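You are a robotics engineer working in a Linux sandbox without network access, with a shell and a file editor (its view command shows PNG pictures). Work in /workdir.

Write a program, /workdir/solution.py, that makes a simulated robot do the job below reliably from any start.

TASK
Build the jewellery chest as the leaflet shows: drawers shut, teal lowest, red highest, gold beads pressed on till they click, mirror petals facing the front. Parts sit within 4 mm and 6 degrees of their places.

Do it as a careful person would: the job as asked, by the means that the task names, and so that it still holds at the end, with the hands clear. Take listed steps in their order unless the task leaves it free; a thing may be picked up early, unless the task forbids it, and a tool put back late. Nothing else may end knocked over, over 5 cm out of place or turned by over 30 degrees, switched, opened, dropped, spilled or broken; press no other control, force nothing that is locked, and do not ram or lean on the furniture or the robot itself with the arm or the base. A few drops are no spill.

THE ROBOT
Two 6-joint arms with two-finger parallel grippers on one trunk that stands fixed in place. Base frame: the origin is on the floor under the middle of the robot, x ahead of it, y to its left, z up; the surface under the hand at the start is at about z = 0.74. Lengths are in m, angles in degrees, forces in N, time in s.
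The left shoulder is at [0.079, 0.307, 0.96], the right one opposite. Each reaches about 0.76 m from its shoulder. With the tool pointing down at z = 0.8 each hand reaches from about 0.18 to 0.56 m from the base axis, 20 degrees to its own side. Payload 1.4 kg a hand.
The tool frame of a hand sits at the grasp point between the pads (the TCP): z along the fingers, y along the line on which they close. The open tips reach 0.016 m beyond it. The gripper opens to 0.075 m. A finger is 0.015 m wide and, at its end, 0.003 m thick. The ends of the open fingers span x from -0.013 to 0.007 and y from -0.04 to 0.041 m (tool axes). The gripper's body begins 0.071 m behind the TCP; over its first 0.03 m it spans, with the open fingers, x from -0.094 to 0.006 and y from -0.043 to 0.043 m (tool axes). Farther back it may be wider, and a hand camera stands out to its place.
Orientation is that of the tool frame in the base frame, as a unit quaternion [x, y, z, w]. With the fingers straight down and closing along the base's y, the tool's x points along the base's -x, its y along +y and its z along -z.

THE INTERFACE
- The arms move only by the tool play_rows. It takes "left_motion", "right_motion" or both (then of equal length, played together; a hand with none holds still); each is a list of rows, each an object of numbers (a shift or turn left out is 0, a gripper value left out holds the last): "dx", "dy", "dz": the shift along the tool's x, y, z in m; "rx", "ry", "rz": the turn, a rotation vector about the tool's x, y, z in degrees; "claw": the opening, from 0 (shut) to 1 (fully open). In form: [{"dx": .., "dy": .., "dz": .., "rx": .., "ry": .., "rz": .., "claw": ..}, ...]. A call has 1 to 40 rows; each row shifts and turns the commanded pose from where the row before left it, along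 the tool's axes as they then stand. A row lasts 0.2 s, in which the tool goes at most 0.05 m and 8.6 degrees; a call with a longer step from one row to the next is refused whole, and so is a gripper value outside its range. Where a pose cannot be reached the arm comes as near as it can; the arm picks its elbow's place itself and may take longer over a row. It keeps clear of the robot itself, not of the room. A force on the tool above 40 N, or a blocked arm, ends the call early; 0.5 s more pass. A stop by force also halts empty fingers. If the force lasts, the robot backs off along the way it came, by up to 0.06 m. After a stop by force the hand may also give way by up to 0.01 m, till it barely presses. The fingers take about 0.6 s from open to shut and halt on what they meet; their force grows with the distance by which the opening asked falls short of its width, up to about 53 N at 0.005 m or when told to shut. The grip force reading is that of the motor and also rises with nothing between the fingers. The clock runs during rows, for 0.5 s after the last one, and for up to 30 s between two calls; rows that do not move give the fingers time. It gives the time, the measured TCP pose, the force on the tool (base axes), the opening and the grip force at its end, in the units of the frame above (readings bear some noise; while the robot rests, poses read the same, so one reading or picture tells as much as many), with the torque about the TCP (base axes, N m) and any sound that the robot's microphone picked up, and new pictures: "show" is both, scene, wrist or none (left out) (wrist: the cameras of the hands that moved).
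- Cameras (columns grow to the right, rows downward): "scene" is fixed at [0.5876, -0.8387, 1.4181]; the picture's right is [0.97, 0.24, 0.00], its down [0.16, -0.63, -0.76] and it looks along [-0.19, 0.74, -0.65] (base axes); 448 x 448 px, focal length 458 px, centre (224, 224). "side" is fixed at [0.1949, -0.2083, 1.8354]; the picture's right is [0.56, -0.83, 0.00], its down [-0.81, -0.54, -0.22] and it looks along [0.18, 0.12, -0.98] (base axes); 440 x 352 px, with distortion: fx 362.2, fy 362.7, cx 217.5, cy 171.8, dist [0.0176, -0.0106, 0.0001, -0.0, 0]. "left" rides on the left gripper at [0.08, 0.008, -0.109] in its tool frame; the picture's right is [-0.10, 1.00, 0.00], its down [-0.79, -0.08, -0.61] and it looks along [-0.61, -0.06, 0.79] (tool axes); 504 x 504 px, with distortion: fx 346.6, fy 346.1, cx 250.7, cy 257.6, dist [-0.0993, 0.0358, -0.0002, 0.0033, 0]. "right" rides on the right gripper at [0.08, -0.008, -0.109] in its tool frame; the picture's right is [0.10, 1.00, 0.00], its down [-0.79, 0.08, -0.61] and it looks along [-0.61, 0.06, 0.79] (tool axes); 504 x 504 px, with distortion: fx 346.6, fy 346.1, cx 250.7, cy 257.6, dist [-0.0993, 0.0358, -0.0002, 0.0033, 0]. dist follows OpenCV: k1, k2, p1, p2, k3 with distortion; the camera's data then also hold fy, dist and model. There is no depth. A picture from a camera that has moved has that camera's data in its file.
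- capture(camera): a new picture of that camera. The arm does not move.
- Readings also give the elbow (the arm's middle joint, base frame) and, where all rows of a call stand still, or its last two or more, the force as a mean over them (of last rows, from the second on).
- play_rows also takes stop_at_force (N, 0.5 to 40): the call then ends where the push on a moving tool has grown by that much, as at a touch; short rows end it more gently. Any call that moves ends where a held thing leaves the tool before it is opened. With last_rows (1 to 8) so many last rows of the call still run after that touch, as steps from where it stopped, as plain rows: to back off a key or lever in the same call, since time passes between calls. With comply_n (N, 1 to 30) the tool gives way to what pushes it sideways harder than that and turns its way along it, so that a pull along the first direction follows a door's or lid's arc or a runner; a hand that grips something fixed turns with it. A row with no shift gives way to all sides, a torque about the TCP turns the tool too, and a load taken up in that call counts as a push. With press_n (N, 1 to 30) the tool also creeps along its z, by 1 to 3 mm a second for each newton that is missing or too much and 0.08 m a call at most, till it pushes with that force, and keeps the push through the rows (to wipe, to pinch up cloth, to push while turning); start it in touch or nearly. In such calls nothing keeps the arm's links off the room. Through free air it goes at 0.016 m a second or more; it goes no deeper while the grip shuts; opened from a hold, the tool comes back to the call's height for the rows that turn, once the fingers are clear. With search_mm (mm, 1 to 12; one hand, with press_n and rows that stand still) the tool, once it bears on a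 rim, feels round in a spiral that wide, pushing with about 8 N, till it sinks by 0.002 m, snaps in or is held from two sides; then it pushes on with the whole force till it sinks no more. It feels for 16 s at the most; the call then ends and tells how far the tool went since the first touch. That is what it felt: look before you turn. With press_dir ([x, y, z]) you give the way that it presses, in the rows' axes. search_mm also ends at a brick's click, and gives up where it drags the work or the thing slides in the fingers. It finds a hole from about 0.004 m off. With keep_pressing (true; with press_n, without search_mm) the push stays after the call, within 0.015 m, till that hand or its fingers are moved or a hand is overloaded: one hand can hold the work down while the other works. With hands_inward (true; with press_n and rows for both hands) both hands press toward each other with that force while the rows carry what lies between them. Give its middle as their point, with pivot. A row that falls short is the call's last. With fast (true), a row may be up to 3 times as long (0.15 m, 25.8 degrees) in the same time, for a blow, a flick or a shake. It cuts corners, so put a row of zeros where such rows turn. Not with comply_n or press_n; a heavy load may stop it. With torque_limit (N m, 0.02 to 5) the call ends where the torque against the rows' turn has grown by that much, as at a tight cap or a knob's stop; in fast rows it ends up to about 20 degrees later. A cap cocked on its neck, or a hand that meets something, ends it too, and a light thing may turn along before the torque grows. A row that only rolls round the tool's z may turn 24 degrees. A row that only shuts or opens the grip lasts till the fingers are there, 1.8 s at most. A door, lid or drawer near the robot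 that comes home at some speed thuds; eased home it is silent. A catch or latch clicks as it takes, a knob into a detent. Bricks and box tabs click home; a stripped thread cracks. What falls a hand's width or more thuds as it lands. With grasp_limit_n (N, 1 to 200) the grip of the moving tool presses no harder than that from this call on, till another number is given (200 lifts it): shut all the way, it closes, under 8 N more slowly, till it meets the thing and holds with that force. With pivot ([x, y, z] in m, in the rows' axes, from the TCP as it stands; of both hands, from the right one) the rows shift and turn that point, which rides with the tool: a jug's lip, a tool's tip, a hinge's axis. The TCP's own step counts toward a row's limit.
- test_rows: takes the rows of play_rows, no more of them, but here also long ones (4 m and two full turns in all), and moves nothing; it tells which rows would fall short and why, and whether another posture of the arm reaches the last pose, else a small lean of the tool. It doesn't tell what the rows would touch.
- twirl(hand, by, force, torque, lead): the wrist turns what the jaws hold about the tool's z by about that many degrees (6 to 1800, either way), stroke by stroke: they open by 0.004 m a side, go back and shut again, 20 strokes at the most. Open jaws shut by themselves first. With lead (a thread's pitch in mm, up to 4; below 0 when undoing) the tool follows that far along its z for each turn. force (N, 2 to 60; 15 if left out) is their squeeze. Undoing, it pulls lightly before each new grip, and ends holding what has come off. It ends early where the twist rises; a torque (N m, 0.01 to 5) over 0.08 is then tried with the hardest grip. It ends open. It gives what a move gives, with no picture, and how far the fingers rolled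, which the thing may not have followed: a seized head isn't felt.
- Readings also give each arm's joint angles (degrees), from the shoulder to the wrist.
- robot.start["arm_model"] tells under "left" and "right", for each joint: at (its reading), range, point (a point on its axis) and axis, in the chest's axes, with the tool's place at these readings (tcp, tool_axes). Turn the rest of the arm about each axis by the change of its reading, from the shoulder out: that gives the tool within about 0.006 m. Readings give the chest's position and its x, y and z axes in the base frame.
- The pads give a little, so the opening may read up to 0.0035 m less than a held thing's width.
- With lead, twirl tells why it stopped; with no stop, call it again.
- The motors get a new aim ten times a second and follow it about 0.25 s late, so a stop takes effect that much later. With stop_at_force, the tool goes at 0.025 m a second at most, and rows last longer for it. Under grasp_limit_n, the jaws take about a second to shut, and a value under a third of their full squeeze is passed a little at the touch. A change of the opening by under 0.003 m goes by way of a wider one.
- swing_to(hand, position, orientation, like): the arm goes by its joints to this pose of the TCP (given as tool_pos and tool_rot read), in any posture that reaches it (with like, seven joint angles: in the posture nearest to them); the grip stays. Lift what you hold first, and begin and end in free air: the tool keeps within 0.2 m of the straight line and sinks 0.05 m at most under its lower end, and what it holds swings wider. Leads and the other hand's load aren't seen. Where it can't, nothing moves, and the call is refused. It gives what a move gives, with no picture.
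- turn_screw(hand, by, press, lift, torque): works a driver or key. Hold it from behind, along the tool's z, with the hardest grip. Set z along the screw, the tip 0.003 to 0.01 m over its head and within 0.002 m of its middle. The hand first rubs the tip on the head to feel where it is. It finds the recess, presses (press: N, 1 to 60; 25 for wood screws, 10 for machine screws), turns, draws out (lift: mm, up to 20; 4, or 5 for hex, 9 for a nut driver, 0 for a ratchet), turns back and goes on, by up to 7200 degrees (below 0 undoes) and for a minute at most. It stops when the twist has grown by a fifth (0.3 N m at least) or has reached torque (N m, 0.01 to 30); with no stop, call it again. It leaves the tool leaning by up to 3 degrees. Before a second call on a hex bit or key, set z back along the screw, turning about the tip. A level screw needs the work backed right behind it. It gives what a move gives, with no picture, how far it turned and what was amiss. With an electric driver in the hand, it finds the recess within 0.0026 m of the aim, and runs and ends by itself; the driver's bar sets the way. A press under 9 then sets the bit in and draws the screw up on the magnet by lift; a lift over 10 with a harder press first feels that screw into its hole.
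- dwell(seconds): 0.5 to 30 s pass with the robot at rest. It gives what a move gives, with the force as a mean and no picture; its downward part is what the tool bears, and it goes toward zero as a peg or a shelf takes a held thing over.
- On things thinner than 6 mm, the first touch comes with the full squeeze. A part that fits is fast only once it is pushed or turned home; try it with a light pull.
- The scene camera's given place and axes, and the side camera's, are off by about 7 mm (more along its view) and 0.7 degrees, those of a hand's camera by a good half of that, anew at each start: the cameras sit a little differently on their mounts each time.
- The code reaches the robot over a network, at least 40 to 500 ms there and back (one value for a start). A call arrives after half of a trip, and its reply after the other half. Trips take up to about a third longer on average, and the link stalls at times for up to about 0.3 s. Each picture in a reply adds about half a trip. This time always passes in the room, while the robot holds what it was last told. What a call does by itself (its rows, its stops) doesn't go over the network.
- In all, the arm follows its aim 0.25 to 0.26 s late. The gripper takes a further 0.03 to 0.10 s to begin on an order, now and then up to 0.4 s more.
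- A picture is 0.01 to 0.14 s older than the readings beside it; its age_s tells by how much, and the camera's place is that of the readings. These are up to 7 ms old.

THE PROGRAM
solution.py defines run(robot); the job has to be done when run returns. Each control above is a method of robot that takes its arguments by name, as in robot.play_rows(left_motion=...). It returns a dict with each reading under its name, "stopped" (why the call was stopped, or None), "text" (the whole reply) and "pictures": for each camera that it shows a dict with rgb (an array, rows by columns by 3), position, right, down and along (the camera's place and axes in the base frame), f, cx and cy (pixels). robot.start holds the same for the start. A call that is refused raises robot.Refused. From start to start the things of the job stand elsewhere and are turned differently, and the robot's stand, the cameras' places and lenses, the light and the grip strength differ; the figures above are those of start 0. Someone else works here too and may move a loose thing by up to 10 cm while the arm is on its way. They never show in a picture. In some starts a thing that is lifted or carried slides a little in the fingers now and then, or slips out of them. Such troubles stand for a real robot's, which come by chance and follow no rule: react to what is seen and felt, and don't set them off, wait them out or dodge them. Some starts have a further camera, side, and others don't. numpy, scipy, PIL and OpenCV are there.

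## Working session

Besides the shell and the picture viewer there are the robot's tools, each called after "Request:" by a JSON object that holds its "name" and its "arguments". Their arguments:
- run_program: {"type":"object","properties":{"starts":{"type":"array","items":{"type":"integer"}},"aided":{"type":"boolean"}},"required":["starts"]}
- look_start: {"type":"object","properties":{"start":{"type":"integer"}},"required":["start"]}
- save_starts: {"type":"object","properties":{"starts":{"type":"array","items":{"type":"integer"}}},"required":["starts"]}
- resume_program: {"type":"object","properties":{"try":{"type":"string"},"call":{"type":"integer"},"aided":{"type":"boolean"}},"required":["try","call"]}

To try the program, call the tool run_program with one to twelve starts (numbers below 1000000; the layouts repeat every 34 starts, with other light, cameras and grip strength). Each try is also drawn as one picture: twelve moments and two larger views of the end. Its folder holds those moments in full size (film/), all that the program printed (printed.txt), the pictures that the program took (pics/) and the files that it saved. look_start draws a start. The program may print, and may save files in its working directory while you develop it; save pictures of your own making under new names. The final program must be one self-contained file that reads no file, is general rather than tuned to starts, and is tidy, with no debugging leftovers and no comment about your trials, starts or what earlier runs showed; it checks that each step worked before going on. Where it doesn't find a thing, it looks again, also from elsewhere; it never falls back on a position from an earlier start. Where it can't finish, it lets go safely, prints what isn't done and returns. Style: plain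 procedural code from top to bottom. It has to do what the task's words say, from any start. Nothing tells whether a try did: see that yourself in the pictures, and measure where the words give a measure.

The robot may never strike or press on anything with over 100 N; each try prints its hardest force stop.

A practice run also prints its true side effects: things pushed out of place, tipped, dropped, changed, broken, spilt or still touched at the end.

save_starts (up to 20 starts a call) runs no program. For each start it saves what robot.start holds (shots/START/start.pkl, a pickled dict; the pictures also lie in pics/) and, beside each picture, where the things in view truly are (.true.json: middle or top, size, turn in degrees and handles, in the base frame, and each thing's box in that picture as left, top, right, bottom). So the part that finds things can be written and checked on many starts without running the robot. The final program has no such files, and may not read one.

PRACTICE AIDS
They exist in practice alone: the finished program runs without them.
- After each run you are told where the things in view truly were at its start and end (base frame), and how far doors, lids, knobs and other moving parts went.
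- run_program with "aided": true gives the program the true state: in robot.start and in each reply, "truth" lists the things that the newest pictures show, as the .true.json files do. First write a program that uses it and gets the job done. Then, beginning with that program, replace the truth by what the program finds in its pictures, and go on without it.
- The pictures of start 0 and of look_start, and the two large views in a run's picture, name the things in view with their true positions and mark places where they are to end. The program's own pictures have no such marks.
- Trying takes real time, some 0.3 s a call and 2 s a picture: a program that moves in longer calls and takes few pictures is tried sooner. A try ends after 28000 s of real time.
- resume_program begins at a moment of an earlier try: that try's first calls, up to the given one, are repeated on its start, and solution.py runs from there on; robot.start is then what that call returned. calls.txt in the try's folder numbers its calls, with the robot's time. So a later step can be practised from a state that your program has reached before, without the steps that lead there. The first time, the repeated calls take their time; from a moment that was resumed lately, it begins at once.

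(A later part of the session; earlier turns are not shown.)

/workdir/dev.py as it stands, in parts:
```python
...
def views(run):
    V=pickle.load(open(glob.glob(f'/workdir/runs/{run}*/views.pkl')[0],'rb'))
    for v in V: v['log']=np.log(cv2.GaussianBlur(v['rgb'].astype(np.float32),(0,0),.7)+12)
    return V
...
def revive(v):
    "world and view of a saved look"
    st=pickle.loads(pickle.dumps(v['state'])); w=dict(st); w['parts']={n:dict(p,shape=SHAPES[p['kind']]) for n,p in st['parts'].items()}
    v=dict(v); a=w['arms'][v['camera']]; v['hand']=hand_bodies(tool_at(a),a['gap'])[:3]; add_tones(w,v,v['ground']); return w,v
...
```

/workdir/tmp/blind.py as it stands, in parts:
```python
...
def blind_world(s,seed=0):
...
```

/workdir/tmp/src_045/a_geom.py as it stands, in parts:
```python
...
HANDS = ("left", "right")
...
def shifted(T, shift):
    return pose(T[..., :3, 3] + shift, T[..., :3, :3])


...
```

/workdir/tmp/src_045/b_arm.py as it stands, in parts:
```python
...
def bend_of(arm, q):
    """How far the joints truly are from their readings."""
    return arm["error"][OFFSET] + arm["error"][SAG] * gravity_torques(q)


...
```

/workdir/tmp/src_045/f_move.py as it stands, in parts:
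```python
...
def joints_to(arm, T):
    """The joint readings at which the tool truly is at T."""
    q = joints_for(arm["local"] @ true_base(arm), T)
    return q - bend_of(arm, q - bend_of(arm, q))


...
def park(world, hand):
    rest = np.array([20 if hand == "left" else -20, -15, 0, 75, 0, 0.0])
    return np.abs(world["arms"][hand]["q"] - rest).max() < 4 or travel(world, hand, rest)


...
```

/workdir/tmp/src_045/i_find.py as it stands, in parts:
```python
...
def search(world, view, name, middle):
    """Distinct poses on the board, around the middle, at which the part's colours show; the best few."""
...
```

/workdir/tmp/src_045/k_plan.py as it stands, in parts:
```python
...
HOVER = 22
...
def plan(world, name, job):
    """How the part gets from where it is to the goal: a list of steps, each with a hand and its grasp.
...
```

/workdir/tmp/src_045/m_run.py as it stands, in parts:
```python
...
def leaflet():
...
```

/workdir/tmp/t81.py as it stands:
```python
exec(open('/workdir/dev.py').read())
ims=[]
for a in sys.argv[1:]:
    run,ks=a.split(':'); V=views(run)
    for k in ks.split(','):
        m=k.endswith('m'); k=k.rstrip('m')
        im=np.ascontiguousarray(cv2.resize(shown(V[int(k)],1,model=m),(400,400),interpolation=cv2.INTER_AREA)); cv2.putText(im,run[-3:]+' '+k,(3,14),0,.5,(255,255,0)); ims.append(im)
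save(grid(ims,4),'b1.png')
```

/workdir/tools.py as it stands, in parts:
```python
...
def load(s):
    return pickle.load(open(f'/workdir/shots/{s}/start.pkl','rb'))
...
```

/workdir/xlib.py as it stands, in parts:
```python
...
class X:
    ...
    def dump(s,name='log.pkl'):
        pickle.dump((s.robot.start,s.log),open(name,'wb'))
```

```bash
cd /workdir; ./smx 045; grep '!!' runs/045*/log.txt | grep -v snap | cut -c1-260; grep -h "follow_board" -A2 runs/045*/log.txt | grep -v "^--" | cut -c1-100; grep "glide MISS" runs/045*/log.txt | cut -c10-170
```

```text
307:second_be:182(!follow_board !pick find stea2 pres)
310:second_si:122(hand take2 pk3 rub2 !peck) back_pane:159(hand2 rub !travel)
315:teal_draw:253(hand2 STOP !travel !put find pres) third_bea:138(take2 stea2 pk4 !peck)
316:second_si:132(hand take2 pk3 rub2 !peck) first_bea:207(THUD !travel !put find2 set_ pres) third_bea:131(take2 stea2 pk3 !peck) first_sho:178(hand4 THUD !hand_over find STOP !travel)
318:red_drawe:106(!follow_board !pick find pres)
322:teal_draw:122(pres2) red_drawe:115(!follow_board !pick find pres) first_bea:77(snap2 STOP pres) third_bea:139(take2 stea2 pk2 !snap_on)
327:
328:back_pane:384(hand5 take4 pk6 rub8 !peck2 STOP !put) second_be:103(!follow_board !pick find stea) tall_peta:74(take2 !peck)
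329:second_si:133(hand take2 pk4 rub4 !peck) red_drawe:141(THUD !travel !put find pres) first_bea:93(take2 pk3 !peck) third_bea:145(take2 stea2 pk4 !peck)
330:teal_draw:150(THUD !travel !put find pres) third_bea:142(take2 stea2 pk3 !peck) first_sho:125(hand STOP !travel !hand_over find !find)
332:back_pane:100(!grip !pick find) first_bea:84(snap2 STOP pres) second_be:190(STOP !travel !put find take2 stea2 pk3 !peck) second_sh:119(take2 pk4 rub3 !peck)
337:second_sh:92(!pick find)
runs/045_start315/log.txt: 572 !! stopped in row 37 (left hand): the held thing left the tool; the commanded pose is now the measured one ['stopped in row 37 (left hand): the held thing left the tool; the commanded pose is now the measured one']
runs/045_start316/log.txt: 793 !! stopped in row 15 (right hand): the held thing left the tool; the commanded pose is now the measured one ['heard: thud', 'stopped in row 15 (right hand): the held thing left the tool; the commanded pose is now the measured one
runs/045_start316/log.txt: 1240 !! None ['heard: thud']
runs/045_start316/log.txt: 1241 !! stopped in row 2 (left hand): the held thing left the tool; the commanded pose is now the measured one ['stopped in row 2 (left hand): the held thing left the tool; the commanded pose is now the measured one']
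runs/045_start322/log.txt:  762 !! None ['heard: pop']
runs/045_start328/log.txt: 377 !! stopped in row 4 (right hand): the force on the tool passed its limit at 40 N (the readings are from after the stop); the commanded pose is now the measured one ['stops so far: 1, the hardest at 40 N', 'stopped in row 4 (right
runs/045_start329/log.txt: 715 !! stopped in row 12 (right hand): the held thing left the tool; the commanded pose is now the measured one ['heard: thud', 'stopped in row 12 (right hand): the held thing left the tool; the commanded pose is now the measured one
runs/045_start330/log.txt: 454 !! stopped in row 38 (left hand): the held thing left the tool; the commanded pose is now the measured one ['heard: thud', 'stopped in row 38 (left hand): the held thing left the tool; the commanded pose is now the measured one']
runs/045_start330/log.txt: 1099 !! stopped in row 7 (left hand): the held thing left the tool; the commanded pose is now the measured one ['stopped in row 7 (left hand): the held thing left the tool; the commanded pose is now the measured one']
runs/045_start332/log.txt:  733 !! None ['heard: pop']
runs/045_start332/log.txt: 795 !! stopped in row 29 (right hand): the held thing left the tool; the commanded pose is now the measured one ['stopped in row 29 (right hand): the held thing left the tool; the commanded pose is now the measured one']
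 994 > follow_board right
  1002 board T[-0.2 -0.4 -0.7 0 -0.1 -0.1]
 1002 < follow_board False 
1002 < pick False 
1002 > find second bead
 628 > follow_board right
  634 board T[0.2 0 0 0 0 0]
 634 < follow_board False 
634 < pick False 
634 > find red drawer
 605 > follow_board right
  610 board T[-0.3 0.6 0.1 0.1 -0.1 0]
 610 < follow_board False 
610 < pick False 
610 > find red drawer
 1001 > follow_board right
  1007 board T[0.3 0.2 0.5 0.1 0 0.1]
 1007 < follow_board False 
1007 < pick False 
1007 > find second bead
start307/log.txt:  976 glide MISS r [-39 -0.2 22.5 0 0 0] [-5.2 -6.5 -1.7 -0.6 0.5 -0.3] F [1.2, -0.2, -1.3]
start307/log.txt:  1148 glide MISS r [-22.2 0 0 0 0 0] [-4.8 -6.6 -3.1 -0.6 0.4 -0.2] F [0.8, -0.2, -1.9]
start310/log.txt:  1221 glide MISS r [-22.9 0 38.7 0 0 0] [1.3 -2.8 6.3 -0.2 -0.6 -0.1] F [-0.2, 0.1, -0.9]
start315/log.txt:  1410 glide MISS r [-24.1 0.8 38 0 0 0] [2.4 -1.3 7 0.1 -1.1 -0.2] F [4.1, 1.0, 0.7]
start316/log.txt:  317 glide MISS r [-33.2 -28.7 9.9 0 0 0] [-3.9 -3.2 -5.3 -0.7 0.5 -0.3] F [0.7, 0.9, -0.3]
start318/log.txt:  1177 glide MISS r [-15 -38.4 18.1 0 0 0] [-7.8 -2 -7.1 -0.8 1.4 -0.2] F [1.5, 0.9, -0.2]
start322/log.txt:  349 glide MISS l [6.4 36 26.3 0 0 0] [2.5 -2.9 6.5 -0.5 -0.9 0] F [3.1, -0.4, 1.0]
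start322/log.txt:  403 glide MISS l [-3.5 -0.5 -4.1 -0.2 0 0] [-1.8 4.1 -6 0.4 0.2 0.4] F [0.0, 0.9, 0.6]
start327/log.txt:  686 glide MISS r [-21.7 -0.1 40.2 0 0 0] [-5.9 -5.2 -3.3 -0.8 0.8 -0.6] F [-2.7, -2.9, -0.8]
start328/log.txt: 349 glide MISS r [0 0 20.6 0 0 0] [2 -0.8 7.4 0.1 -0.6 0] F [-4.5, -1.2, -1.4]
start328/log.txt: 354 glide MISS r [0 0 6 0 0 0] [3.8 0 8.4 0.5 -1.3 0.1] F [-5.5, -2.0, -0.9]
start328/log.txt: 377 glide MISS r [0 0 6 0 0 0] [2.1 -2.9 -9.7 1.7 0.1 0.5] F [5.9, 1.8, 1.1]
start328/log.txt: 442 glide MISS r [0 0 25.6 0 0 0] [1.4 -0.4 8.6 0.1 -0.7 0.2] F [-0.4, -0.1, -1.0]
start328/log.txt:  987 glide MISS r [-38.8 0.2 22.9 0 0 0] [-3.2 -6.9 -4 -1.1 0.6 -0.3] F [0.4, 1.4, 0.3]
start328/log.txt:  1162 glide MISS r [-44.6 0.5 5.8 0 0 0] [-2.3 -5.3 -4.5 -1.2 0.8 -0.3] F [1.6, 1.2, -0.9]
start328/log.txt: 1192 glide MISS r [0 0 32 0 0 0] [0.2 -2.2 6.9 -0.1 0 0.4] F [-2.2, -2.0, -0.3]
start329/log.txt:  330 glide MISS r [-35.6 -26.6 7.2 0 0 0] [-2.2 -3.7 -6 -0.7 0.7 0.2] F [0.7, 0.5, -0.1]
start329/log.txt:  647 glide MISS r [-21.9 -0.5 40.1 0 0 0] [-5.9 -4.2 -2.3 -0.8 0.4 -0.4] F [0.6, 1.0, -0.1]
start329/log.txt:  1215 glide MISS l [-27.9 35.3 0.6 0 0 0] [-4.4 4.4 -4.4 0.2 0.2 -0.1] F [1.1, -1.5, -0.5]
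start332/log.txt:  395 glide MISS l [-3.7 1 -4.1 0.2 0.3 0.2] [-2.2 5.8 -5 1.3 0.5 0.3] F [0.9, -0.2, 0.7]
start337/log.txt:  589 glide MISS l [-35 0 0 0 0 0] [-2.7 5.6 -3.8 1 0.5 0.5] F [0.9, -1.0, 0.4]
start337/log.txt:  864 glide MISS r [-35.4 -0.4 27.8 0 0 0] [-4.8 -6.6 -3.5 -0.6 0.7 -0.5] F [0.8, -1.1, -3.1]
start337/log.txt:  955 glide MISS r [-41.3 4.4 17.2 0 0 0] [-3.7 -5.9 -4.1 -0.8 0.7 -0.3] F [1.1, 0.8, -0.7]
```

```bash
cd /workdir && W=170 ./lg 045_start330 "===== first short" 260 | awk '/===== second/{exit}1' | grep -v "push\|shove" | awk '/fit/{n++; if(n>2) next} !/fit/{n=0} 1'
```

```text
1067 ===== first short petal
1067 plan first short petal 2.1s [('left', -1, 0, 44, 0.3, 0.0, -1.0, 5), ('right', 7, 0, 0, -1.0, 0.0, -0.0, 5), ('left', -7, 0, 34, 1.0, 0.0, -0.3, 5)] 
1067 > pick first short petal
 1077 look#72 l  [-1.4 -0.7 -0.6 -0.1 0 -0.2]
 1077 fit 72 short [0.5 0.1 -0.1 0.3 -0.2 0.2] 0.85
  1090 claw left 0.00 -> 6.30
1092 > hand_over first short petal
 1099 !! stopped in row 7 (left hand): the held thing left the tool; the commanded pose is now the measured one ['stopped in row 7 (left hand): the held thing left the to
 1099 travel FAILED left
1099 < hand_over False 
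1099 > find first short petal
 1101 look#73 l  [-0.8 -0.4 -0.7 0.1 0 -0.2]
 1101 fit 73 short [-1.2 8.3 0 0 0 4.8] 0.50
 1101 fit 73 short [-0.2 -8.6 0.7 -2.2 -2.7 -3] 0.34
 1112 look#74 r  [0.8 0.1 0.6 -0.1 0.1 0]
 1112 fit 74 short [1.8 2.2 0 0 0 -4] 0.56
 1112 fit 74 short [2.9 -0.5 0.9 -5.4 -0.3 -6.8] 0.63
 1123 look#75 l  [-0.4 0.8 -0.7 -0.1 0 0.1]
 1123 fit 75 short [1.2 2.2 0 0 0 1.9] 0.17
 1123 fit 75 short [1.8 2.5 -0.6 -0.5 0.5 -2.3] 0.10
 1127 look#76 l  [-0.7 -0.5 -0.9 0 -0.1 -0.2]
 1127 fit 76 short [0.7 -8.2 0 0 0 -5.6] 0.51
 1127 fit 76 short [0.7 -7.2 1.1 -7.3 -1.9 -4.5] 0.53
 1133 look#77 l  [-1.5 1 -1.2 0 -0.1 0.1]
 1136 look#78 l  [-0.5 -1.4 0.1 0.2 0.1 -0.1]
 1136 fit 78 short [0 0 0 0 0 0] 0.00
 1136 fit 78 short [0 0 0 0 0 0] 0.00
 1142 look#79 l  [-0.3 -0.1 -0.2 0.1 0 0.1]
 1142 fit 79 short [-2.2 4.1 0 0 0 0.2] 0.13
 1142 fit 79 short [-2 6.3 -1.8 -0.7 1.5 -0.5] 0.20
 1148 look#80 l  [-0.2 -0.6 0 0.2 0.1 -0.1]
 1155 look#81 l  [0.2 1.3 0.4 0 0.1 0.1]
 1162 look#82 l  [-0.9 -1.3 -0.5 0 0 -0.2]
 1170 look#83 r  [-1 -0.1 -0.6 0 -0.1 -0.1]
 1175 look#84 r  [0.2 -0.1 -0.3 0 -0.1 0]
 1179 look#85 r  [-1.4 1.2 -0.8 0 -0.1 0.2]
 1179 fit 85 short [1 -7.3 0 0 0 5] 0.18
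 1179 fit 85 short [14.1 -1.1 1 -2.5 -2.7 11.6] 0.35
 1183 look#86 r  [-0.5 1.7 0 0 -0.1 0.1]
 1188 look#87 r  [-0.8 2.2 -0.9 -0.3 -0.1 0.1]
 1188 fit 87 short [1.1 -2.1 0 0 0 4.4] 0.18
 1188 fit 87 short [1.2 -0.7 0.1 -0.2 -6 0.8] 0.21
 1192 look#88 r  [-0.6 1.6 -0.4 -0.1 -0.2 0.1]
 1192 fit 88 short [0.9 -1.4 0 0 0 0.6] 0.23
 1192 fit 88 short [1.8 -2 0.5 -1.3 -0.1 -0.1] 0.23
1192 < find False cpu 26.5
```

```bash
cd /workdir && python tmp/t81.py 045_start330:73,74,76,77,89m,90m,91m,92m; W=170 ./lg 045_start328 "===== back" 260 | awk '/===== top/{exit}1' | grep -v "look#\|claw" | sed -n 10,80p
```

```text
 252 fit 24 back [0.2 -0.7 0.3 0.1 0.1 -0.1] 0.68
260 > hand_over back panel
 278 fit 25 back [1.9 -0.1 -1.8 0 -0.2 0] 0.95
 284 fit 26 back [-0.1 -0.4 0.5 -0.2 0.4 -0.1] 0.93
292 > put back panel T[37 0 22 0 0 90]
 305 > take_aim back panel T[37 0 22 0 0 90]
  305 fit 27 plinth [1.5 0.4 0.7 -0.2 0.2 0.3] 0.86
  312 fit 28 plinth [0.1 0.1 0.1 0 -0.1 0.1] 0.78
  312 fit 27 28 back [0.6 0.5 1.2 0 -0.4 0.2] 0.90
 312 > peck back panel T[37 0 22 0 0 90] 2
  327 stroke r from [-0.7 0.1 5.7] tip [-0.3 1.4 -2.1] F [-0.6, -1.3, 4.5]
  327 > rub right [0 0 -1] -3
  344 stroke r from [-0.5 -0.2 6.1] tip [1 1.1 -1.7] F [3.9, 1.0, 4.1]
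  344 > rub right [0 0 -1] -3
  347 pecked [1.7 1.6 13.3 0.4 -0.5 0]
 347 < peck False 
 349 glide MISS r [0 0 20.6 0 0 0] [2 -0.8 7.4 0.1 -0.6 0] F [-4.5, -1.2, -1.4]
 354 glide MISS r [0 0 6 0 0 0] [3.8 0 8.4 0.5 -1.3 0.1] F [-5.5, -2.0, -0.9]
 354 > take_aim back panel T[37 0 22 0 0 90]
  354 fit 29 plinth [1.7 0.6 0.1 0 0 -0.4] 0.22
  357 fit 30 plinth [-0.1 0.4 -0.1 0 -0.1 -0.2] 0.83
  365 fit 31 plinth [0.4 -0.1 -0.1 -0.1 0 -0.2] 0.77
  365 fit 30 31 back [-8.9 -2.2 -1.8 -0.1 0.1 1.3] 0.73
 365 > peck back panel T[37 0 22 0 0 90] 3
  372 pecked [6 2 40 0.4 -1.3 0]
 372 < peck False 
 377 !! stopped in row 4 (right hand): the force on the tool passed its limit at 40 N (the readings are from after the stop); the commanded pose is now the measured one [
 377 glide MISS r [0 0 6 0 0 0] [2.1 -2.9 -9.7 1.7 0.1 0.5] F [5.9, 1.8, 1.1]
 377 > take_aim back panel T[37 0 22 0 0 90]
  377 fit 32 plinth [0 0.2 0.1 0 0 0] 0.07
  384 fit 33 plinth [-0.3 0.2 -0.1 0 -0.1 -0.5] 0.82
  390 fit 34 plinth [0 0.2 -0.2 0 -0.1 0] 0.77
  390 fit 33 34 back [3 0.1 -0.7 0 -0.1 -0.2] 0.75
 390 > peck back panel T[37 0 22 0 0 90] 4
  403 stroke r from [0.7 -0.2 7.5] tip [1.8 0.4 -4.2] F [1.5, 0.8, 1.3]
  403 > rub right [0 0 -1] -3
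  414 stroke r from [0.1 0.1 6.2] tip [1 0 -4.2] F [0.7, -0.5, 0.7]
  414 > rub right [0 0 -1] -3
  422 stroke r from [-0.7 0.1 6.6] tip [1.5 0.7 -4.1] F [0.3, -0.3, 1.4]
  422 > rub right [0 0 -1] -3
  424 pecked [-0.5 3.4 10.5 0.5 -0.8 0.2]
 424 > drive back panel T[37 0 22 0 0 90] 0
  424 shove 12.47
  425   push [0.3 0.4 -0.9 0 0 0] lead [-1.9 -0.1 -12.1 -0.5 0.6 -0.2] F [-0.1, -1.1, 4.7]
  426   push [0.6 0.2 -1 0.1 0 -0.1] lead [-2.5 -0.1 -16.6 -0.6 0.6 -0.1] F [3.4, 0.3, 6.5]
  427   push [0 -0.2 -1.2 0.2 -0.2 -0.2] lead [-2.2 0.1 -17.9 -0.8 0.8 0] F [-1.9, -1.4, 4.2]
  427 > rub right [0 0 -1] 0
  429 shove 11.48
  430   push [0 0.2 0.5 0.1 0 -0.1] lead [-1.7 0.1 -13.6 -0.6 0.6 -0.1] F [3.8, 1.3, 2.8]
  431   push [0.1 -0.1 0.1 0.2 -0.3 -0.2] lead [-1.9 0.2 -16.1 -0.7 0.9 0] F [1.3, 0.1, 5.2]
  432   push [0.2 0.1 -0.3 0.2 -0.2 -0.1] lead [-2.1 0 -17.8 -0.8 0.9 -0.1] F [0.2, -0.1, 4.6]
  432 > rub right [0 0 -1] 0
  434 shove 10.93
  435   push [-0.3 0.7 1.4 0.1 -0.3 0] lead [-1.4 -0.4 -14.4 -0.6 0.9 -0.2] F [4.3, 0.7, 4.1]
  436   push [0.1 -0.1 0.7 0.1 -0.2 -0.1] lead [-1.8 0 -15.9 -0.6 0.9 -0.2] F [1.4, -0.8, 5.0]
  437   push [0.3 0 0.6 0.2 -0.3 -0.2] lead [-2.1 -0.1 -18 -0.7 1.1 0] F [2.0, -0.8, 6.0]
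  437 > rub right [0 0 -1] 0
 442 glide MISS r [0 0 25.6 0 0 0] [1.4 -0.4 8.6 0.1 -0.7 0.2] F [-0.4, -0.1, -1.0]
442 < put False cpu 8.2
442 plan back panel 1.2s [('right', 1, -6, 97, 0.7, -0.0, -0.7, 4), ('left', -24, 0, 52, -0.0, 0.0, 1.0, 5), ('right', 0, 1, 122, 0.0, -0.7, -0.7, 29)] 
442 > hand_over back panel
 465 fit 35 back [-4.1 -1.3 -3.6 -0.3 0.1 0.5] 0.90
 473 fit 36 back [0.9 -0.1 -0.9 -0.4 0.7 0.2] 0.81
482 > hand_over back panel
 498 fit 37 back [0.3 0.5 0.3 -0.1 -0.3 -0.2] 0.96
 504 fit 38 back [0.5 0.3 0.4 0 0.2 0] 0.99
513 > put back panel T[37 0 22 0 0 90]
 536 > take_aim back panel T[37 0 22 0 0 90]
  536 fit 39 plinth [0.3 -0.7 -0.3 0 0 -0.4] 0.80
  541 fit 40 plinth [0.9 -0.7 -0.6 -0.1 0 0] 0.97
  541 fit 39 40 back [0.7 -1.2 -0.6 -0.6 0 -0.2] 0.79
```

View /workdir/tmp/b1.png

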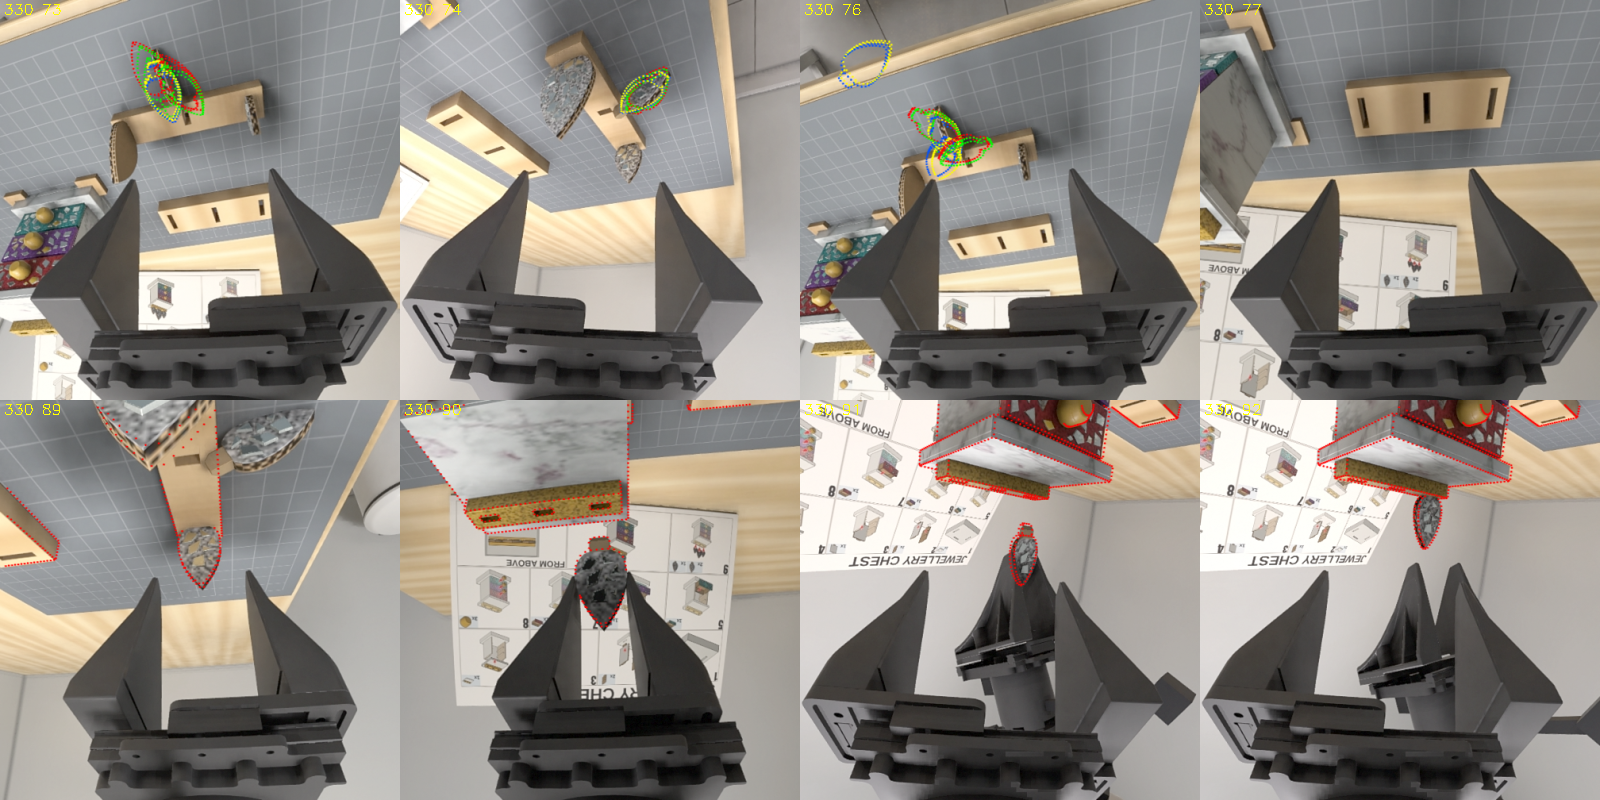

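```bash
cd /workdir && awk '$1>=292 && $1<=424' runs/045_start328/log.txt | grep -v "fit\|rub" | cut -c1-150; grep "plan back" runs/045_start328/log.txt | head -1; python tmp/t81.py 045_start328:27,28,29m,30,31,32m,33,34; python - <<'E'
exec(open('/workdir/dev.py').read())
V=views('045_start328')
for k in (27,29,32,39):
    w,v=revive(V[k]); a=w['arms']['right']; print(k,a['q'],a['bias'],bend_of(a,a['q']),a['aim']-a['q'])
E
```

```text
292 > put back panel T[37 0 22 0 0 90]
 305 stroke r [0.4 -0.8 -2.1 -0.3 0.4 0.5] 
 305 > take_aim back panel T[37 0 22 0 0 90]
  305 look#27 r  [-3.2 -3.2 -3.1 0.1 -0.1 -0.1]
  312 look#28 l  [-1.7 -1.3 -1.2 0.1 0 -0.3]
 312 > peck back panel T[37 0 22 0 0 90] 2
  315 stroke r [1.9 1.1 -4.3 -0.1 -0.1 0.2] 
  317 stroke r [-2.2 -1.5 -2.9 -0.2 0.6 -0.1] 
  320 stroke r [-0.3 -0.7 1.3 0 0.1 -0.2] 
  322 stroke r [-0.6 -0.4 1.8 0 -0.3 0] 
  325 stroke r [-0.6 0.1 -0.3 0 0.1 -0.1] 
  327 stroke r from [-0.7 0.1 5.7] tip [-0.3 1.4 -2.1] F [-0.6, -1.3, 4.5]
  332 stroke r [0.7 -0.1 1.6 0 -0.1 0] 
  334 stroke r [-1.1 -0.1 -3.5 0.1 0.3 -0.1] 
  337 stroke r [0.8 0.4 1.4 0.2 -0.2 0.2] 
  339 stroke r [0.4 -0.8 -2.2 -0.3 0.1 -0.1] 
  342 stroke r [-0.7 -0.2 0.1 0 -0.1 -0.1] 
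  344 stroke r from [-0.5 -0.2 6.1] tip [1 1.1 -1.7] F [3.9, 1.0, 4.1]
  347 pecked [1.7 1.6 13.3 0.4 -0.5 0]
 347 < peck False 
 349 glide MISS r [0 0 20.6 0 0 0] [2 -0.8 7.4 0.1 -0.6 0] F [-4.5, -1.2, -1.4]
 351 stroke r [-1.2 -1.7 -4.8 -0.7 0.6 0] 
 353 stroke r [1.8 3.6 10.7 1 -1.1 0.2] 
 354 glide MISS r [0 0 6 0 0 0] [3.8 0 8.4 0.5 -1.3 0.1] F [-5.5, -2.0, -0.9]
 354 > take_aim back panel T[37 0 22 0 0 90]
  354 look#29 r UNPLACED [5.3 13.3 -14.4 -0.9 2.1 0.1]
  357 look#30 l  [-1.8 -2.4 -1.6 0 -0.1 0.2]
  365 look#31 l  [1.7 2.1 -1.2 -0.3 0.1 0.2]
 365 > peck back panel T[37 0 22 0 0 90] 3
  367 stroke r [1.1 0.9 -1.4 0.1 0.2 0.1] 
  369 stroke r [-1.6 -1.1 1.9 -0.3 0.2 -0.2] 
  371 stroke r [1.3 1.3 5.9 0.1 -0.6 0] 
  372 pecked [6 2 40 0.4 -1.3 0]
 372 < peck False 
 375 stroke r [12.8 5.4 28.8 2.2 -5.8 0.6] 
 377 !! stopped in row 4 (right hand): the force on the tool passed its limit at 40 N (the readings are from after the stop); the commanded pose is no
 377 glide MISS r [0 0 6 0 0 0] [2.1 -2.9 -9.7 1.7 0.1 0.5] F [5.9, 1.8, 1.1]
 377 > take_aim back panel T[37 0 22 0 0 90]
  377 look#32 r UNPLACED None
  384 look#33 l  [0.1 0.4 -0.7 0.1 -0.1 0.2]
  390 look#34 l  [1.8 -1.2 1 0.2 0.1 -0.1]
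 390 > peck back panel T[37 0 22 0 0 90] 4
  394 stroke r [1.4 0 14.4 0.5 -1.4 -0.3] 
  395 stroke r [-1.8 1 -4.4 -0.3 0.2 0.2] 
  397 stroke r [-0.2 0.8 0.7 0 0.2 0.2] 
  398 stroke r [-0.8 0.3 -2.3 0 0.2 -0.1] 
  400 stroke r [0.3 -0.2 1.5 0 -0.2 0.1] 
  403 stroke r from [0.7 -0.2 7.5] tip [1.8 0.4 -4.2] F [1.5, 0.8, 1.3]
  407 stroke r [0.1 0.3 3.5 0 -0.2 0.1] 
  409 stroke r [-0.8 -0.8 -2.8 0 0.2 -0.1] 
  410 stroke r [0.5 0 -1.3 0.2 -0.1 0] 
  412 stroke r [-0.1 -0.2 0.2 0.2 -0.1 -0.2] 
  414 stroke r from [0.1 0.1 6.2] tip [1 0 -4.2] F [0.7, -0.5, 0.7]
  419 stroke r [-0.3 0.2 0.6 0 0.2 -0.1] 
  422 stroke r from [-0.7 0.1 6.6] tip [1.5 0.7 -4.1] F [0.3, -0.3, 1.4]
  424 pecked [-0.5 3.4 10.5 0.5 -0.8 0.2]
 424 > drive back panel T[37 0 22 0 0 90] 0
  424 shove 12.47
182 plan back panel 1.6s [('left', -24, 0, 95, 0.3, 0.0, -1.0, 5), ('right', 24, 0, 52, -1.0, 0.0, -0.0, 5), ('left', -24, 0, 14, 0.3, 0.0, 1.0, 5), ('right', 0, 0, 95, 0.7, 0.0, -0.7, 5)] 
27 [ 23.96  58.65 -50.55  55.22  41.15 -55.6 ] [-0.17 -0.65  0.63  0.04 -0.06 -0.41] [-0.04  0.93  0.14  5.69 -0.02 -2.79] [ 0.09 -1.87  2.69 -1.58  0.26  0.39]
29 [ 24.23  61.28 -61.19  59.73  41.41 -54.85] [-0.07 -0.62  0.07  0.36 -0.04 -0.27] [-0.04  0.94  0.13  5.72 -0.02 -2.79] [ 0.07 -0.22  1.33  0.42  0.01 -0.01]
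32 [ 23.25  61.21 -59.77  54.18  42.68 -54.69] [-0.03 -0.31  0.03  0.18 -0.02 -0.13] [-0.04  0.95  0.14  5.76 -0.01 -2.79] [0. 0. 0. 0. 0. 0.]
39 [ 37.44  40.99 -23.02  27.69 -24.65  31.31] [-0.19 -0.3  -0.12  0.06 -0.18 -0.26] [-0.04  0.9   0.36  5.7   0.16 -2.87] [ 0.01  0.2   0.7  -0.67  0.17  0.36]
```

View /workdir/tmp/b1.png

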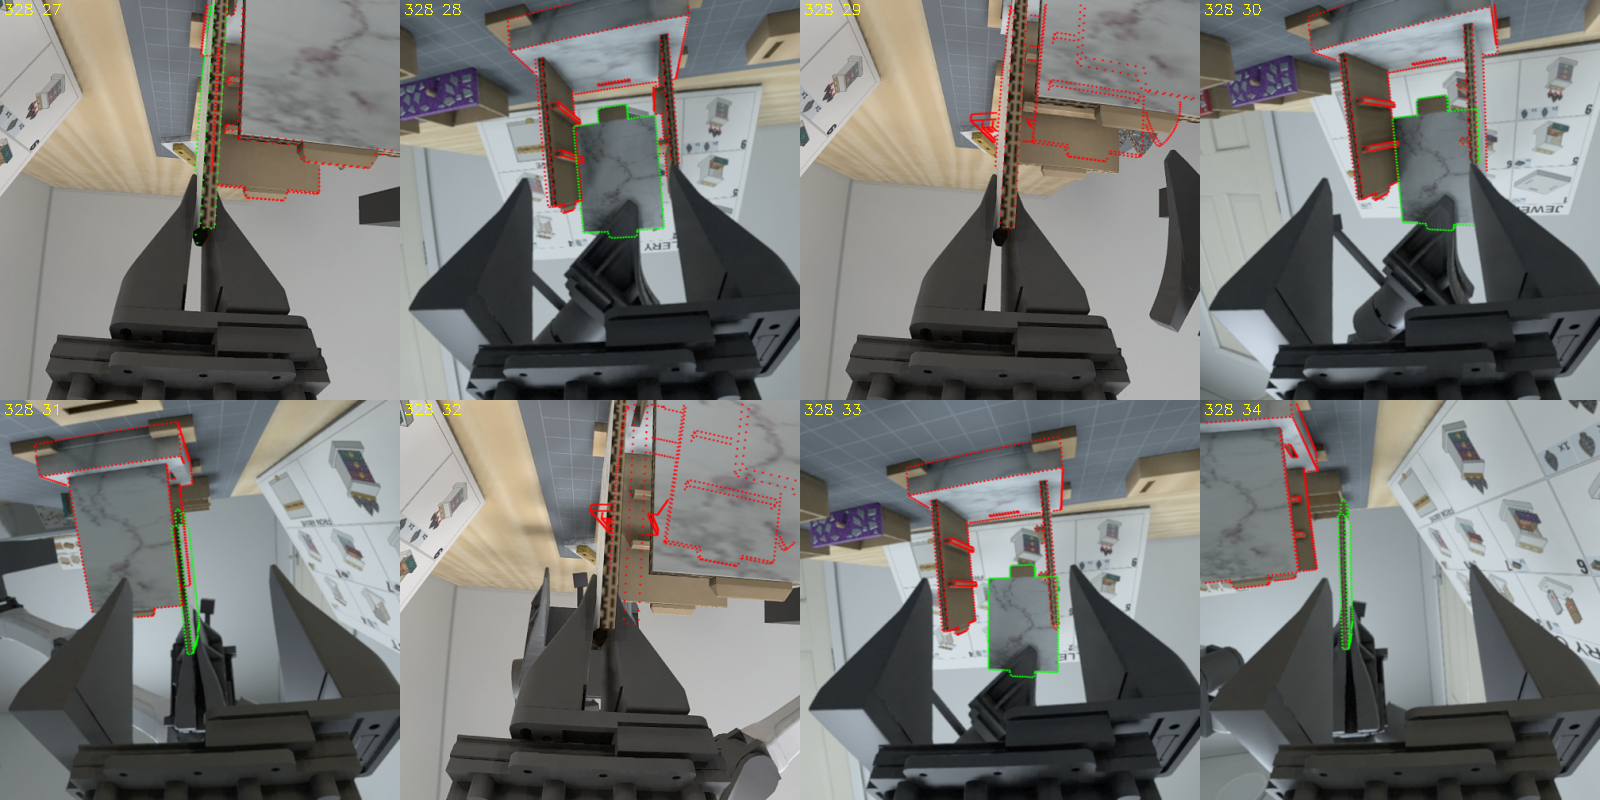

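```bash
cd /workdir && cat > tmp/t94.py <<'E'
exec(open('/workdir/dev.py').read())
import re
R=[]
for d in sorted(glob.glob('runs/04[2-9]*')):
    V=pickle.load(open(d+'/views.pkl','rb')); L=open(d+'/log.txt').read().split('\n')
    for i,l in enumerate(L):
        if '> take_aim' in l:
            m=re.search(r'look#(\d+)',L[i+1]); v=V[int(m[1])]; q=v['state']['arms'][v['camera']]['q']
            name=' '.join(l.split('take_aim ')[1].split(' T[')[0].split())
            j=i+1; S=[]; pk=0; fail=False
            while j<len(L) and not re.search(r'> (take_aim|drive|snap_on|let_go|seat)|=====|< put',L[j]):
                s=re.search(r'stroke . \[(.*?)\]',L[j])
                if s: S.append(np.linalg.norm(np.array(s[1].split(),float)[:3]))
                pk+='from' in L[j]; fail|='< peck False' in L[j]; j+=1
            if S: R.append((q,name,d[-3:],np.mean(S[1:]) if len(S)>1 else 0,pk,fail))
pickle.dump(R,open('tmp/aims.pkl','wb'))
E_=np.array([r[0][2] for r in R])
for lo,hi in ((-90,-50),(-50,-45),(-45,-40),(-40,-30),(-30,-10),(-10,20),(20,90)):
    g=[r for r in R if lo<=r[0][2]<hi and 'bead' not in r[1]]
    if g: print(lo,hi,len(g),'stroke err %.1f pecks %.1f fail %.2f'%tuple(np.mean([r[3:] for r in g],0)))
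for r in sorted(R,key=lambda r:r[0][2])[:42]: print(r[0].round(),r[1],r[2],int(r[2])%34,round(r[3],1),*r[4:])
E
python tmp/t94.py
```

```text
-90 -50 11 stroke err 3.1 pecks 1.5 fail 0.27
-50 -45 22 stroke err 4.0 pecks 1.1 fail 0.23
-45 -40 18 stroke err 2.1 pecks 1.0 fail 0.11
-40 -30 41 stroke err 0.9 pecks 1.0 fail 0.02
-30 -10 109 stroke err 1.1 pecks 1.1 fail 0.02
-10 20 56 stroke err 0.9 pecks 1.1 fail 0.04
20 90 118 stroke err 0.7 pecks 1.0 fail 0.03
[-18.  53. -68.  73.   7. -18.] second short petal 284 12 2.1 1 False
[ 24.  61. -61.  60.  41. -55.] back panel 328 22 13.6 1 True
[ 23.  61. -60.  54.  43. -55.] back panel 328 22 2.1 3 False
[-17.  57. -55.  58. -56.  63.] second short petal 282 10 1.7 2 False
[-24.  59. -51.  53. -43.  61.] back panel 256 18 2.3 1 False
[  6.  59. -51.  77.  47. -81.] back panel 249 11 2.2 1 False
[-24.  59. -51.  54. -41.  61.] back panel 256 18 2.3 2 True
[-19.  50. -51.  64.  10. -18.] second short petal 318 12 1.1 1 False
[-27.  64. -51.  16. -58.  26.] second short petal 266 28 2.0 1 False
[ 24.  59. -51.  55.  41. -56.] back panel 328 22 3.2 2 True
[ 23.  49. -50.  61. -13.  14.] second short petal 310 4 1.1 1 False
[-21.  51. -50.  70. -41.  58.] second short petal 328 22 0 1 False
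[ 19.  58. -49.  62.  43. -64.] back panel 301 29 1.9 1 False
[-40.  56. -49.  44.  25. -31.] back panel 332 26 3.2 1 False
[ 24.  57. -49.  53.  41. -55.] back panel 294 22 1.9 2 True
[ 19.  58. -49.  61.  43. -66.] back panel 251 13 2.4 1 False
[-19.  49. -49.  63.  10. -19.] second short petal 284 12 54.8 0 True
[-21.  51. -49.  69. -41.  58.] second short petal 294 22 0.8 1 False
[ 24.  58. -48.  53.  41. -54.] back panel 294 22 2.7 3 True
[-21.  59. -48.  27. -65.  35.] tall petal 329 23 0 1 False
[-21.  59. -48.  28. -64.  35.] tall petal 227 23 1.6 1 False
[ 24.  58. -48.  51.  42. -53.] back panel 294 22 2.6 0 True
[-40.  55. -47.  43.  25. -31.] back panel 298 26 2.1 2 False
[-27.  55. -47.  45. -51.  45.] second short petal 292 20 1.5 1 False
[-40.  55. -47.  42.  25. -30.] back panel 252 14 2.4 1 False
[-28.  55. -47.  42. -52.  41.] first short petal 322 16 0 1 False
[  7.  56. -47.  73.  46. -78.] back panel 315 9 1.2 1 False
[ 19.  56. -47.  60.  42. -65.] back panel 212 8 2.0 1 False
[ 25.  58. -47.  17.  63. -28.] tall petal 284 12 1.4 2 True
[-28.  67. -46. -21. -62.  -1.] tall petal 310 4 1.8 1 False
[ 13.  56. -46.  66.  45. -72.] back panel 292 20 1.4 1 False
[ 15.  51. -45.  65.  58. -59.] tall petal 293 21 1.6 1 False
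[ 25.  57. -45.  16.  64. -28.] tall petal 318 12 1.6 1 False
[-27.  54. -45.  44. -52.  46.] second short petal 243 5 2.1 1 False
[-25.  51. -45.  48. -54.  48.] tall petal 212 8 3.3 1 False
[-32.  57. -45.  16. -54.  23.] tall petal 249 11 1.8 1 False
[ -23.   51.  -45.   73.  -14. -110.] top 256 18 0 1 False
[ 24.  56. -45.  50.  42. -55.] back panel 294 22 2.8 1 False
[-29.  53. -44.  38. -52.  42.] first short petal 252 14 2.1 1 False
[ 26.  57. -44.  15.  62. -28.] tall petal 284 12 2.3 1 False
[ 13.  55. -44.  65.  44. -71.] back panel 287 15 2.1 1 False
[-30.  52. -42.  37. -51.  41.] first short petal 332 26 2.2 1 False
```

```bash
cd /workdir && cat > tmp/t95.py <<'E'
import sys; K=float(sys.argv[1]); sys.argv=['x']
exec(open('/workdir/tmp/blind.py').read().split("TRIES=1")[0])
_pc=posture_cost
def posture_cost(arm,q): return _pc(arm,q)+K*(np.maximum(-38-q[...,2].min(0),0)/4)**2
cache={}; N=[];EL=[]
for s in (0,1,6,2,7,22,24,4,23,10,12,18,26):
    w,org=blind_world(s,1); w.update(cache); out=[]
    for h in HANDS: park(w,h)
    for name,JOB in leaflet().items():
        if 'petal' in name or 'back' in name or name=='top':
            st=plan(w,name,JOB); a=w['arms'][st[-1]['hand']]
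            hover=shifted(st[-1]['put'],JOB['aside']-(JOB['entry']+HOVER)*JOB['way'])
            e=joints_to(a,np.stack([hover,st[-1]['put']])@st[-1]['grasp'])[:,2].min()
            out.append('%d:%4.0f'%(len(st)-1,e)); N.append(len(st)-1); EL.append(e)
        w['parts'][name].update(pose=JOB['goal'],holder=None)
    print(s,org[:2].round(),*out,sep='  ',flush=True); cache={k:v for k,v in w.items() if 'grasps' in k}
EL=np.array(EL); print(K,'handovers',sum(N),'elbow<-45',(EL<-45).sum(),'<-40',(EL<-40).sum())
E
export OMP_NUM_THREADS=1; python tmp/t95.py 0 > tmp/o0.txt & python tmp/t95.py 1 > tmp/o1.txt; wait; paste tmp/o0.txt tmp/o1.txt
```

```text
0  [ 503. -150.]  2: -47  2:  -6  0: -14  0: -25  0: -38	0  [ 503. -150.]  2: -47  2:  -6  0: -14  0: -25  0: -38
1  [ 453. -100.]  2: -30  3: -18  0: -31  0: -18  2: -23	1  [ 453. -100.]  2: -30  3: -18  0: -31  0: -18  2: -23
6  [ 453. -150.]  0: -18  3: -14  0: -25  0:  -8  0: -23	6  [ 453. -150.]  0: -18  3: -14  0: -25  0:  -8  0: -23
2  [ 503. -100.]  2: -47  2:  -5  0: -20  0: -40  2: -34	2  [ 503. -100.]  2: -47  2:  -5  0: -20  0: -40  2: -34
7  [503. -50.]  2: -18  1:  21  0: -46  0: -21  0: -42	7  [503. -50.]  2: -18  1:  21  0: -32  0: -21  0: -40
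22  [503.   0.]  2: -30  1:   8  2: -36  0: -47  2: -36	22  [503.   0.]  2: -30  1:   8  2: -36  2: -11  2: -36
24  [503.  50.]  2: -16  2:  22  2: -30  0: -30  2: -33	24  [503.  50.]  2: -16  2:  22  2: -30  0: -30  2: -33
4  [ 553. -150.]  2: -17  2:  -3  0: -36  0: -51  2: -43	4  [ 553. -150.]  2: -17  2:  -3  0: -36  0: -15  2: -43
23  [553. -50.]  2: -37  1:  11  2: -24  2: -35  0: -43	23  [553. -50.]  2: -37  1:  11  2: -24  2: -35  0: -43
10  [553.   0.]  2: -22  1:  -2  2: -39  2: -37  0: -42	10  [553.   0.]  2: -22  1:  -2  2: -39  2: -37  0: -40
12  [553. 100.]  2: -25  1: -15  2: -40  0: -46  2: -29	12  [553. 100.]  2: -25  1: -15  2: -37  0: -12  2: -29
18  [503.   0.]  2: -30  2:   9  2: -37  0: -48  0: -36	18  [503.   0.]  2: -30  2:   9  2: -37  0: -48  0: -36
26  [503. -50.]  2: -20  1:  22  0: -47  0: -19  0: -19	26  [503. -50.]  2: -20  1:  22  0: -30  0: -19  0: -19
0.0 handovers 74 elbow<-45 8 <-40 13	1.0 handovers 76 elbow<-45 3 <-40 7
```

```bash
cd /workdir && for s in 310 316 329; do W=150 ./lg 045_start$s "===== second side" 60 | awk '/> drive/{exit}1' | grep "plan\|fit .. .. side\|plinth\|from\|take\|pecked"; done
```

```text
112 plan second side panel 0.5s [('left', -24, 0, 95, 0.7, 0.0, -0.7, 5), ('right', 24, 0, 95, -1.0, 0.0, -0.3, 5)] 
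 174 > take_aim second side panel T[1.5 -44 22 0 0 180]
  174 fit 17 plinth [2 1.4 2 0.1 -0.2 -0.2] 0.94
  180 fit 18 plinth [-0.6 0.1 -0.1 -0.1 -0.1 0] 0.81
  180 fit 17 18 side [-0.8 -0.2 -1.4 0.2 0.4 -0.5] 0.75
  190 stroke r from [-0.1 0.6 6.1] tip [5 3.5 0.1] F [0.4, 0.1, 2.9]
  203 stroke r from [-0.8 -0.1 5.7] tip [4.9 2 0] F [-2.1, 0.2, 2.8]
  206 pecked [6.7 4.5 15.2 0.7 -2.2 0.2]
 210 > take_aim second side panel T[1.5 -44 22 0 0 180]
  210 fit 19 plinth [0.4 0.2 0 0 0 0] 0.94
  217 fit 20 plinth [-0.2 -0.1 -0.3 0 0 -0.6] 0.75
  217 fit 19 20 side [0.6 0.4 1.1 0.1 0.2 -0.3] 0.69
  222 stroke r from [-0.1 0.2 6.8] tip [1.7 -0.1 -5.4] F [0.2, -0.2, 1.7]
  222 pecked [1.5 -0.1 9.6 0.1 -0.7 -0.2]
110 plan second side panel 0.6s [('left', -24, 0, 95, 0.7, 0.0, -0.7, 5), ('right', 24, 0, 95, -1.0, 0.0, -0.3, 5)] 
 176 > take_aim second side panel T[1.5 -44 22 0 0 180]
  176 fit 17 plinth [1 -0.2 0.9 0.1 0 -0.4] 0.91
  180 fit 18 plinth [-0.5 -0.3 -0.1 -0.1 -0.1 -0.2] 0.96
  180 fit 17 18 side [-0.2 0.4 -1.8 0 0.8 0.1] 0.80
  189 stroke r from [-0.6 0.2 6.8] tip [5.5 0.4 -0.1] F [-0.1, -1.2, 3.0]
  200 stroke r from [0.5 -0.4 6.5] tip [4.1 2.7 2.9] F [-1.1, -1.5, 2.3]
  203 pecked [6.4 3.7 17.8 1.7 -2.1 -0.3]
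 207 > take_aim second side panel T[1.5 -44 22 0 0 180]
  207 fit 19 plinth [0.1 0.3 -0.1 0 0.1 0.1] 0.95
  212 fit 20 plinth [-0.3 -0.2 -0.2 -0.2 -0.1 -0.5] 0.97
  212 fit 19 20 side [-4.2 0 -2.9 0 2.8 -0.1] 0.91
  226 stroke r from [0.2 -0.5 5.4] tip [1.1 -0.3 -6.5] F [-0.5, 0.5, 0.3]
  226 pecked [1 -0.3 8.5 0.2 -0.4 -0.1]
113 plan second side panel 0.6s [('left', -24, 0, 95, 0.7, 0.0, -0.7, 5), ('right', 24, 0, 95, -1.0, 0.0, -0.3, 5)] 
 173 > take_aim second side panel T[1.5 -44 22 0 0 180]
  173 fit 17 plinth [0.4 0.1 0.8 0.1 0 -0.4] 0.89
  179 fit 18 plinth [-0.5 -0.3 -0.1 -0.1 -0.1 -0.6] 0.80
  179 fit 17 18 side [0 0.4 -1.6 0.2 0.5 0] 0.82
  193 stroke r from [-1.4 -0.2 6.9] tip [8.8 2.3 6.7] F [-1.2, -1.1, 2.6]
  202 stroke r from [0.5 -0.2 6.5] tip [9.2 3 6.7] F [-1.5, -0.9, 3.5]
  205 pecked [10.8 5.2 21.6 1.8 -3 -0.5]
 210 > take_aim second side panel T[1.5 -44 22 0 0 180]
  210 fit 19 plinth [0.1 0.4 0.2 0 0 0.1] 0.88
  215 fit 20 plinth [-0.6 -0.1 -0.1 -0.1 -0.1 0.1] 0.78
  215 fit 19 20 side [-6.4 0.1 -5.7 0 4.4 -0.1] 0.81
  225 stroke r from [0.2 -1.1 5.6] tip [4.1 3.8 1.2] F [-0.6, -0.3, 1.6]
  234 stroke r from [0.1 0.1 5.2] tip [1.6 -0.5 -4.3] F [1.4, -0.8, 2.6]
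  236 pecked [0.8 -0.1 3.1 0.3 -0.2 0.1]
```

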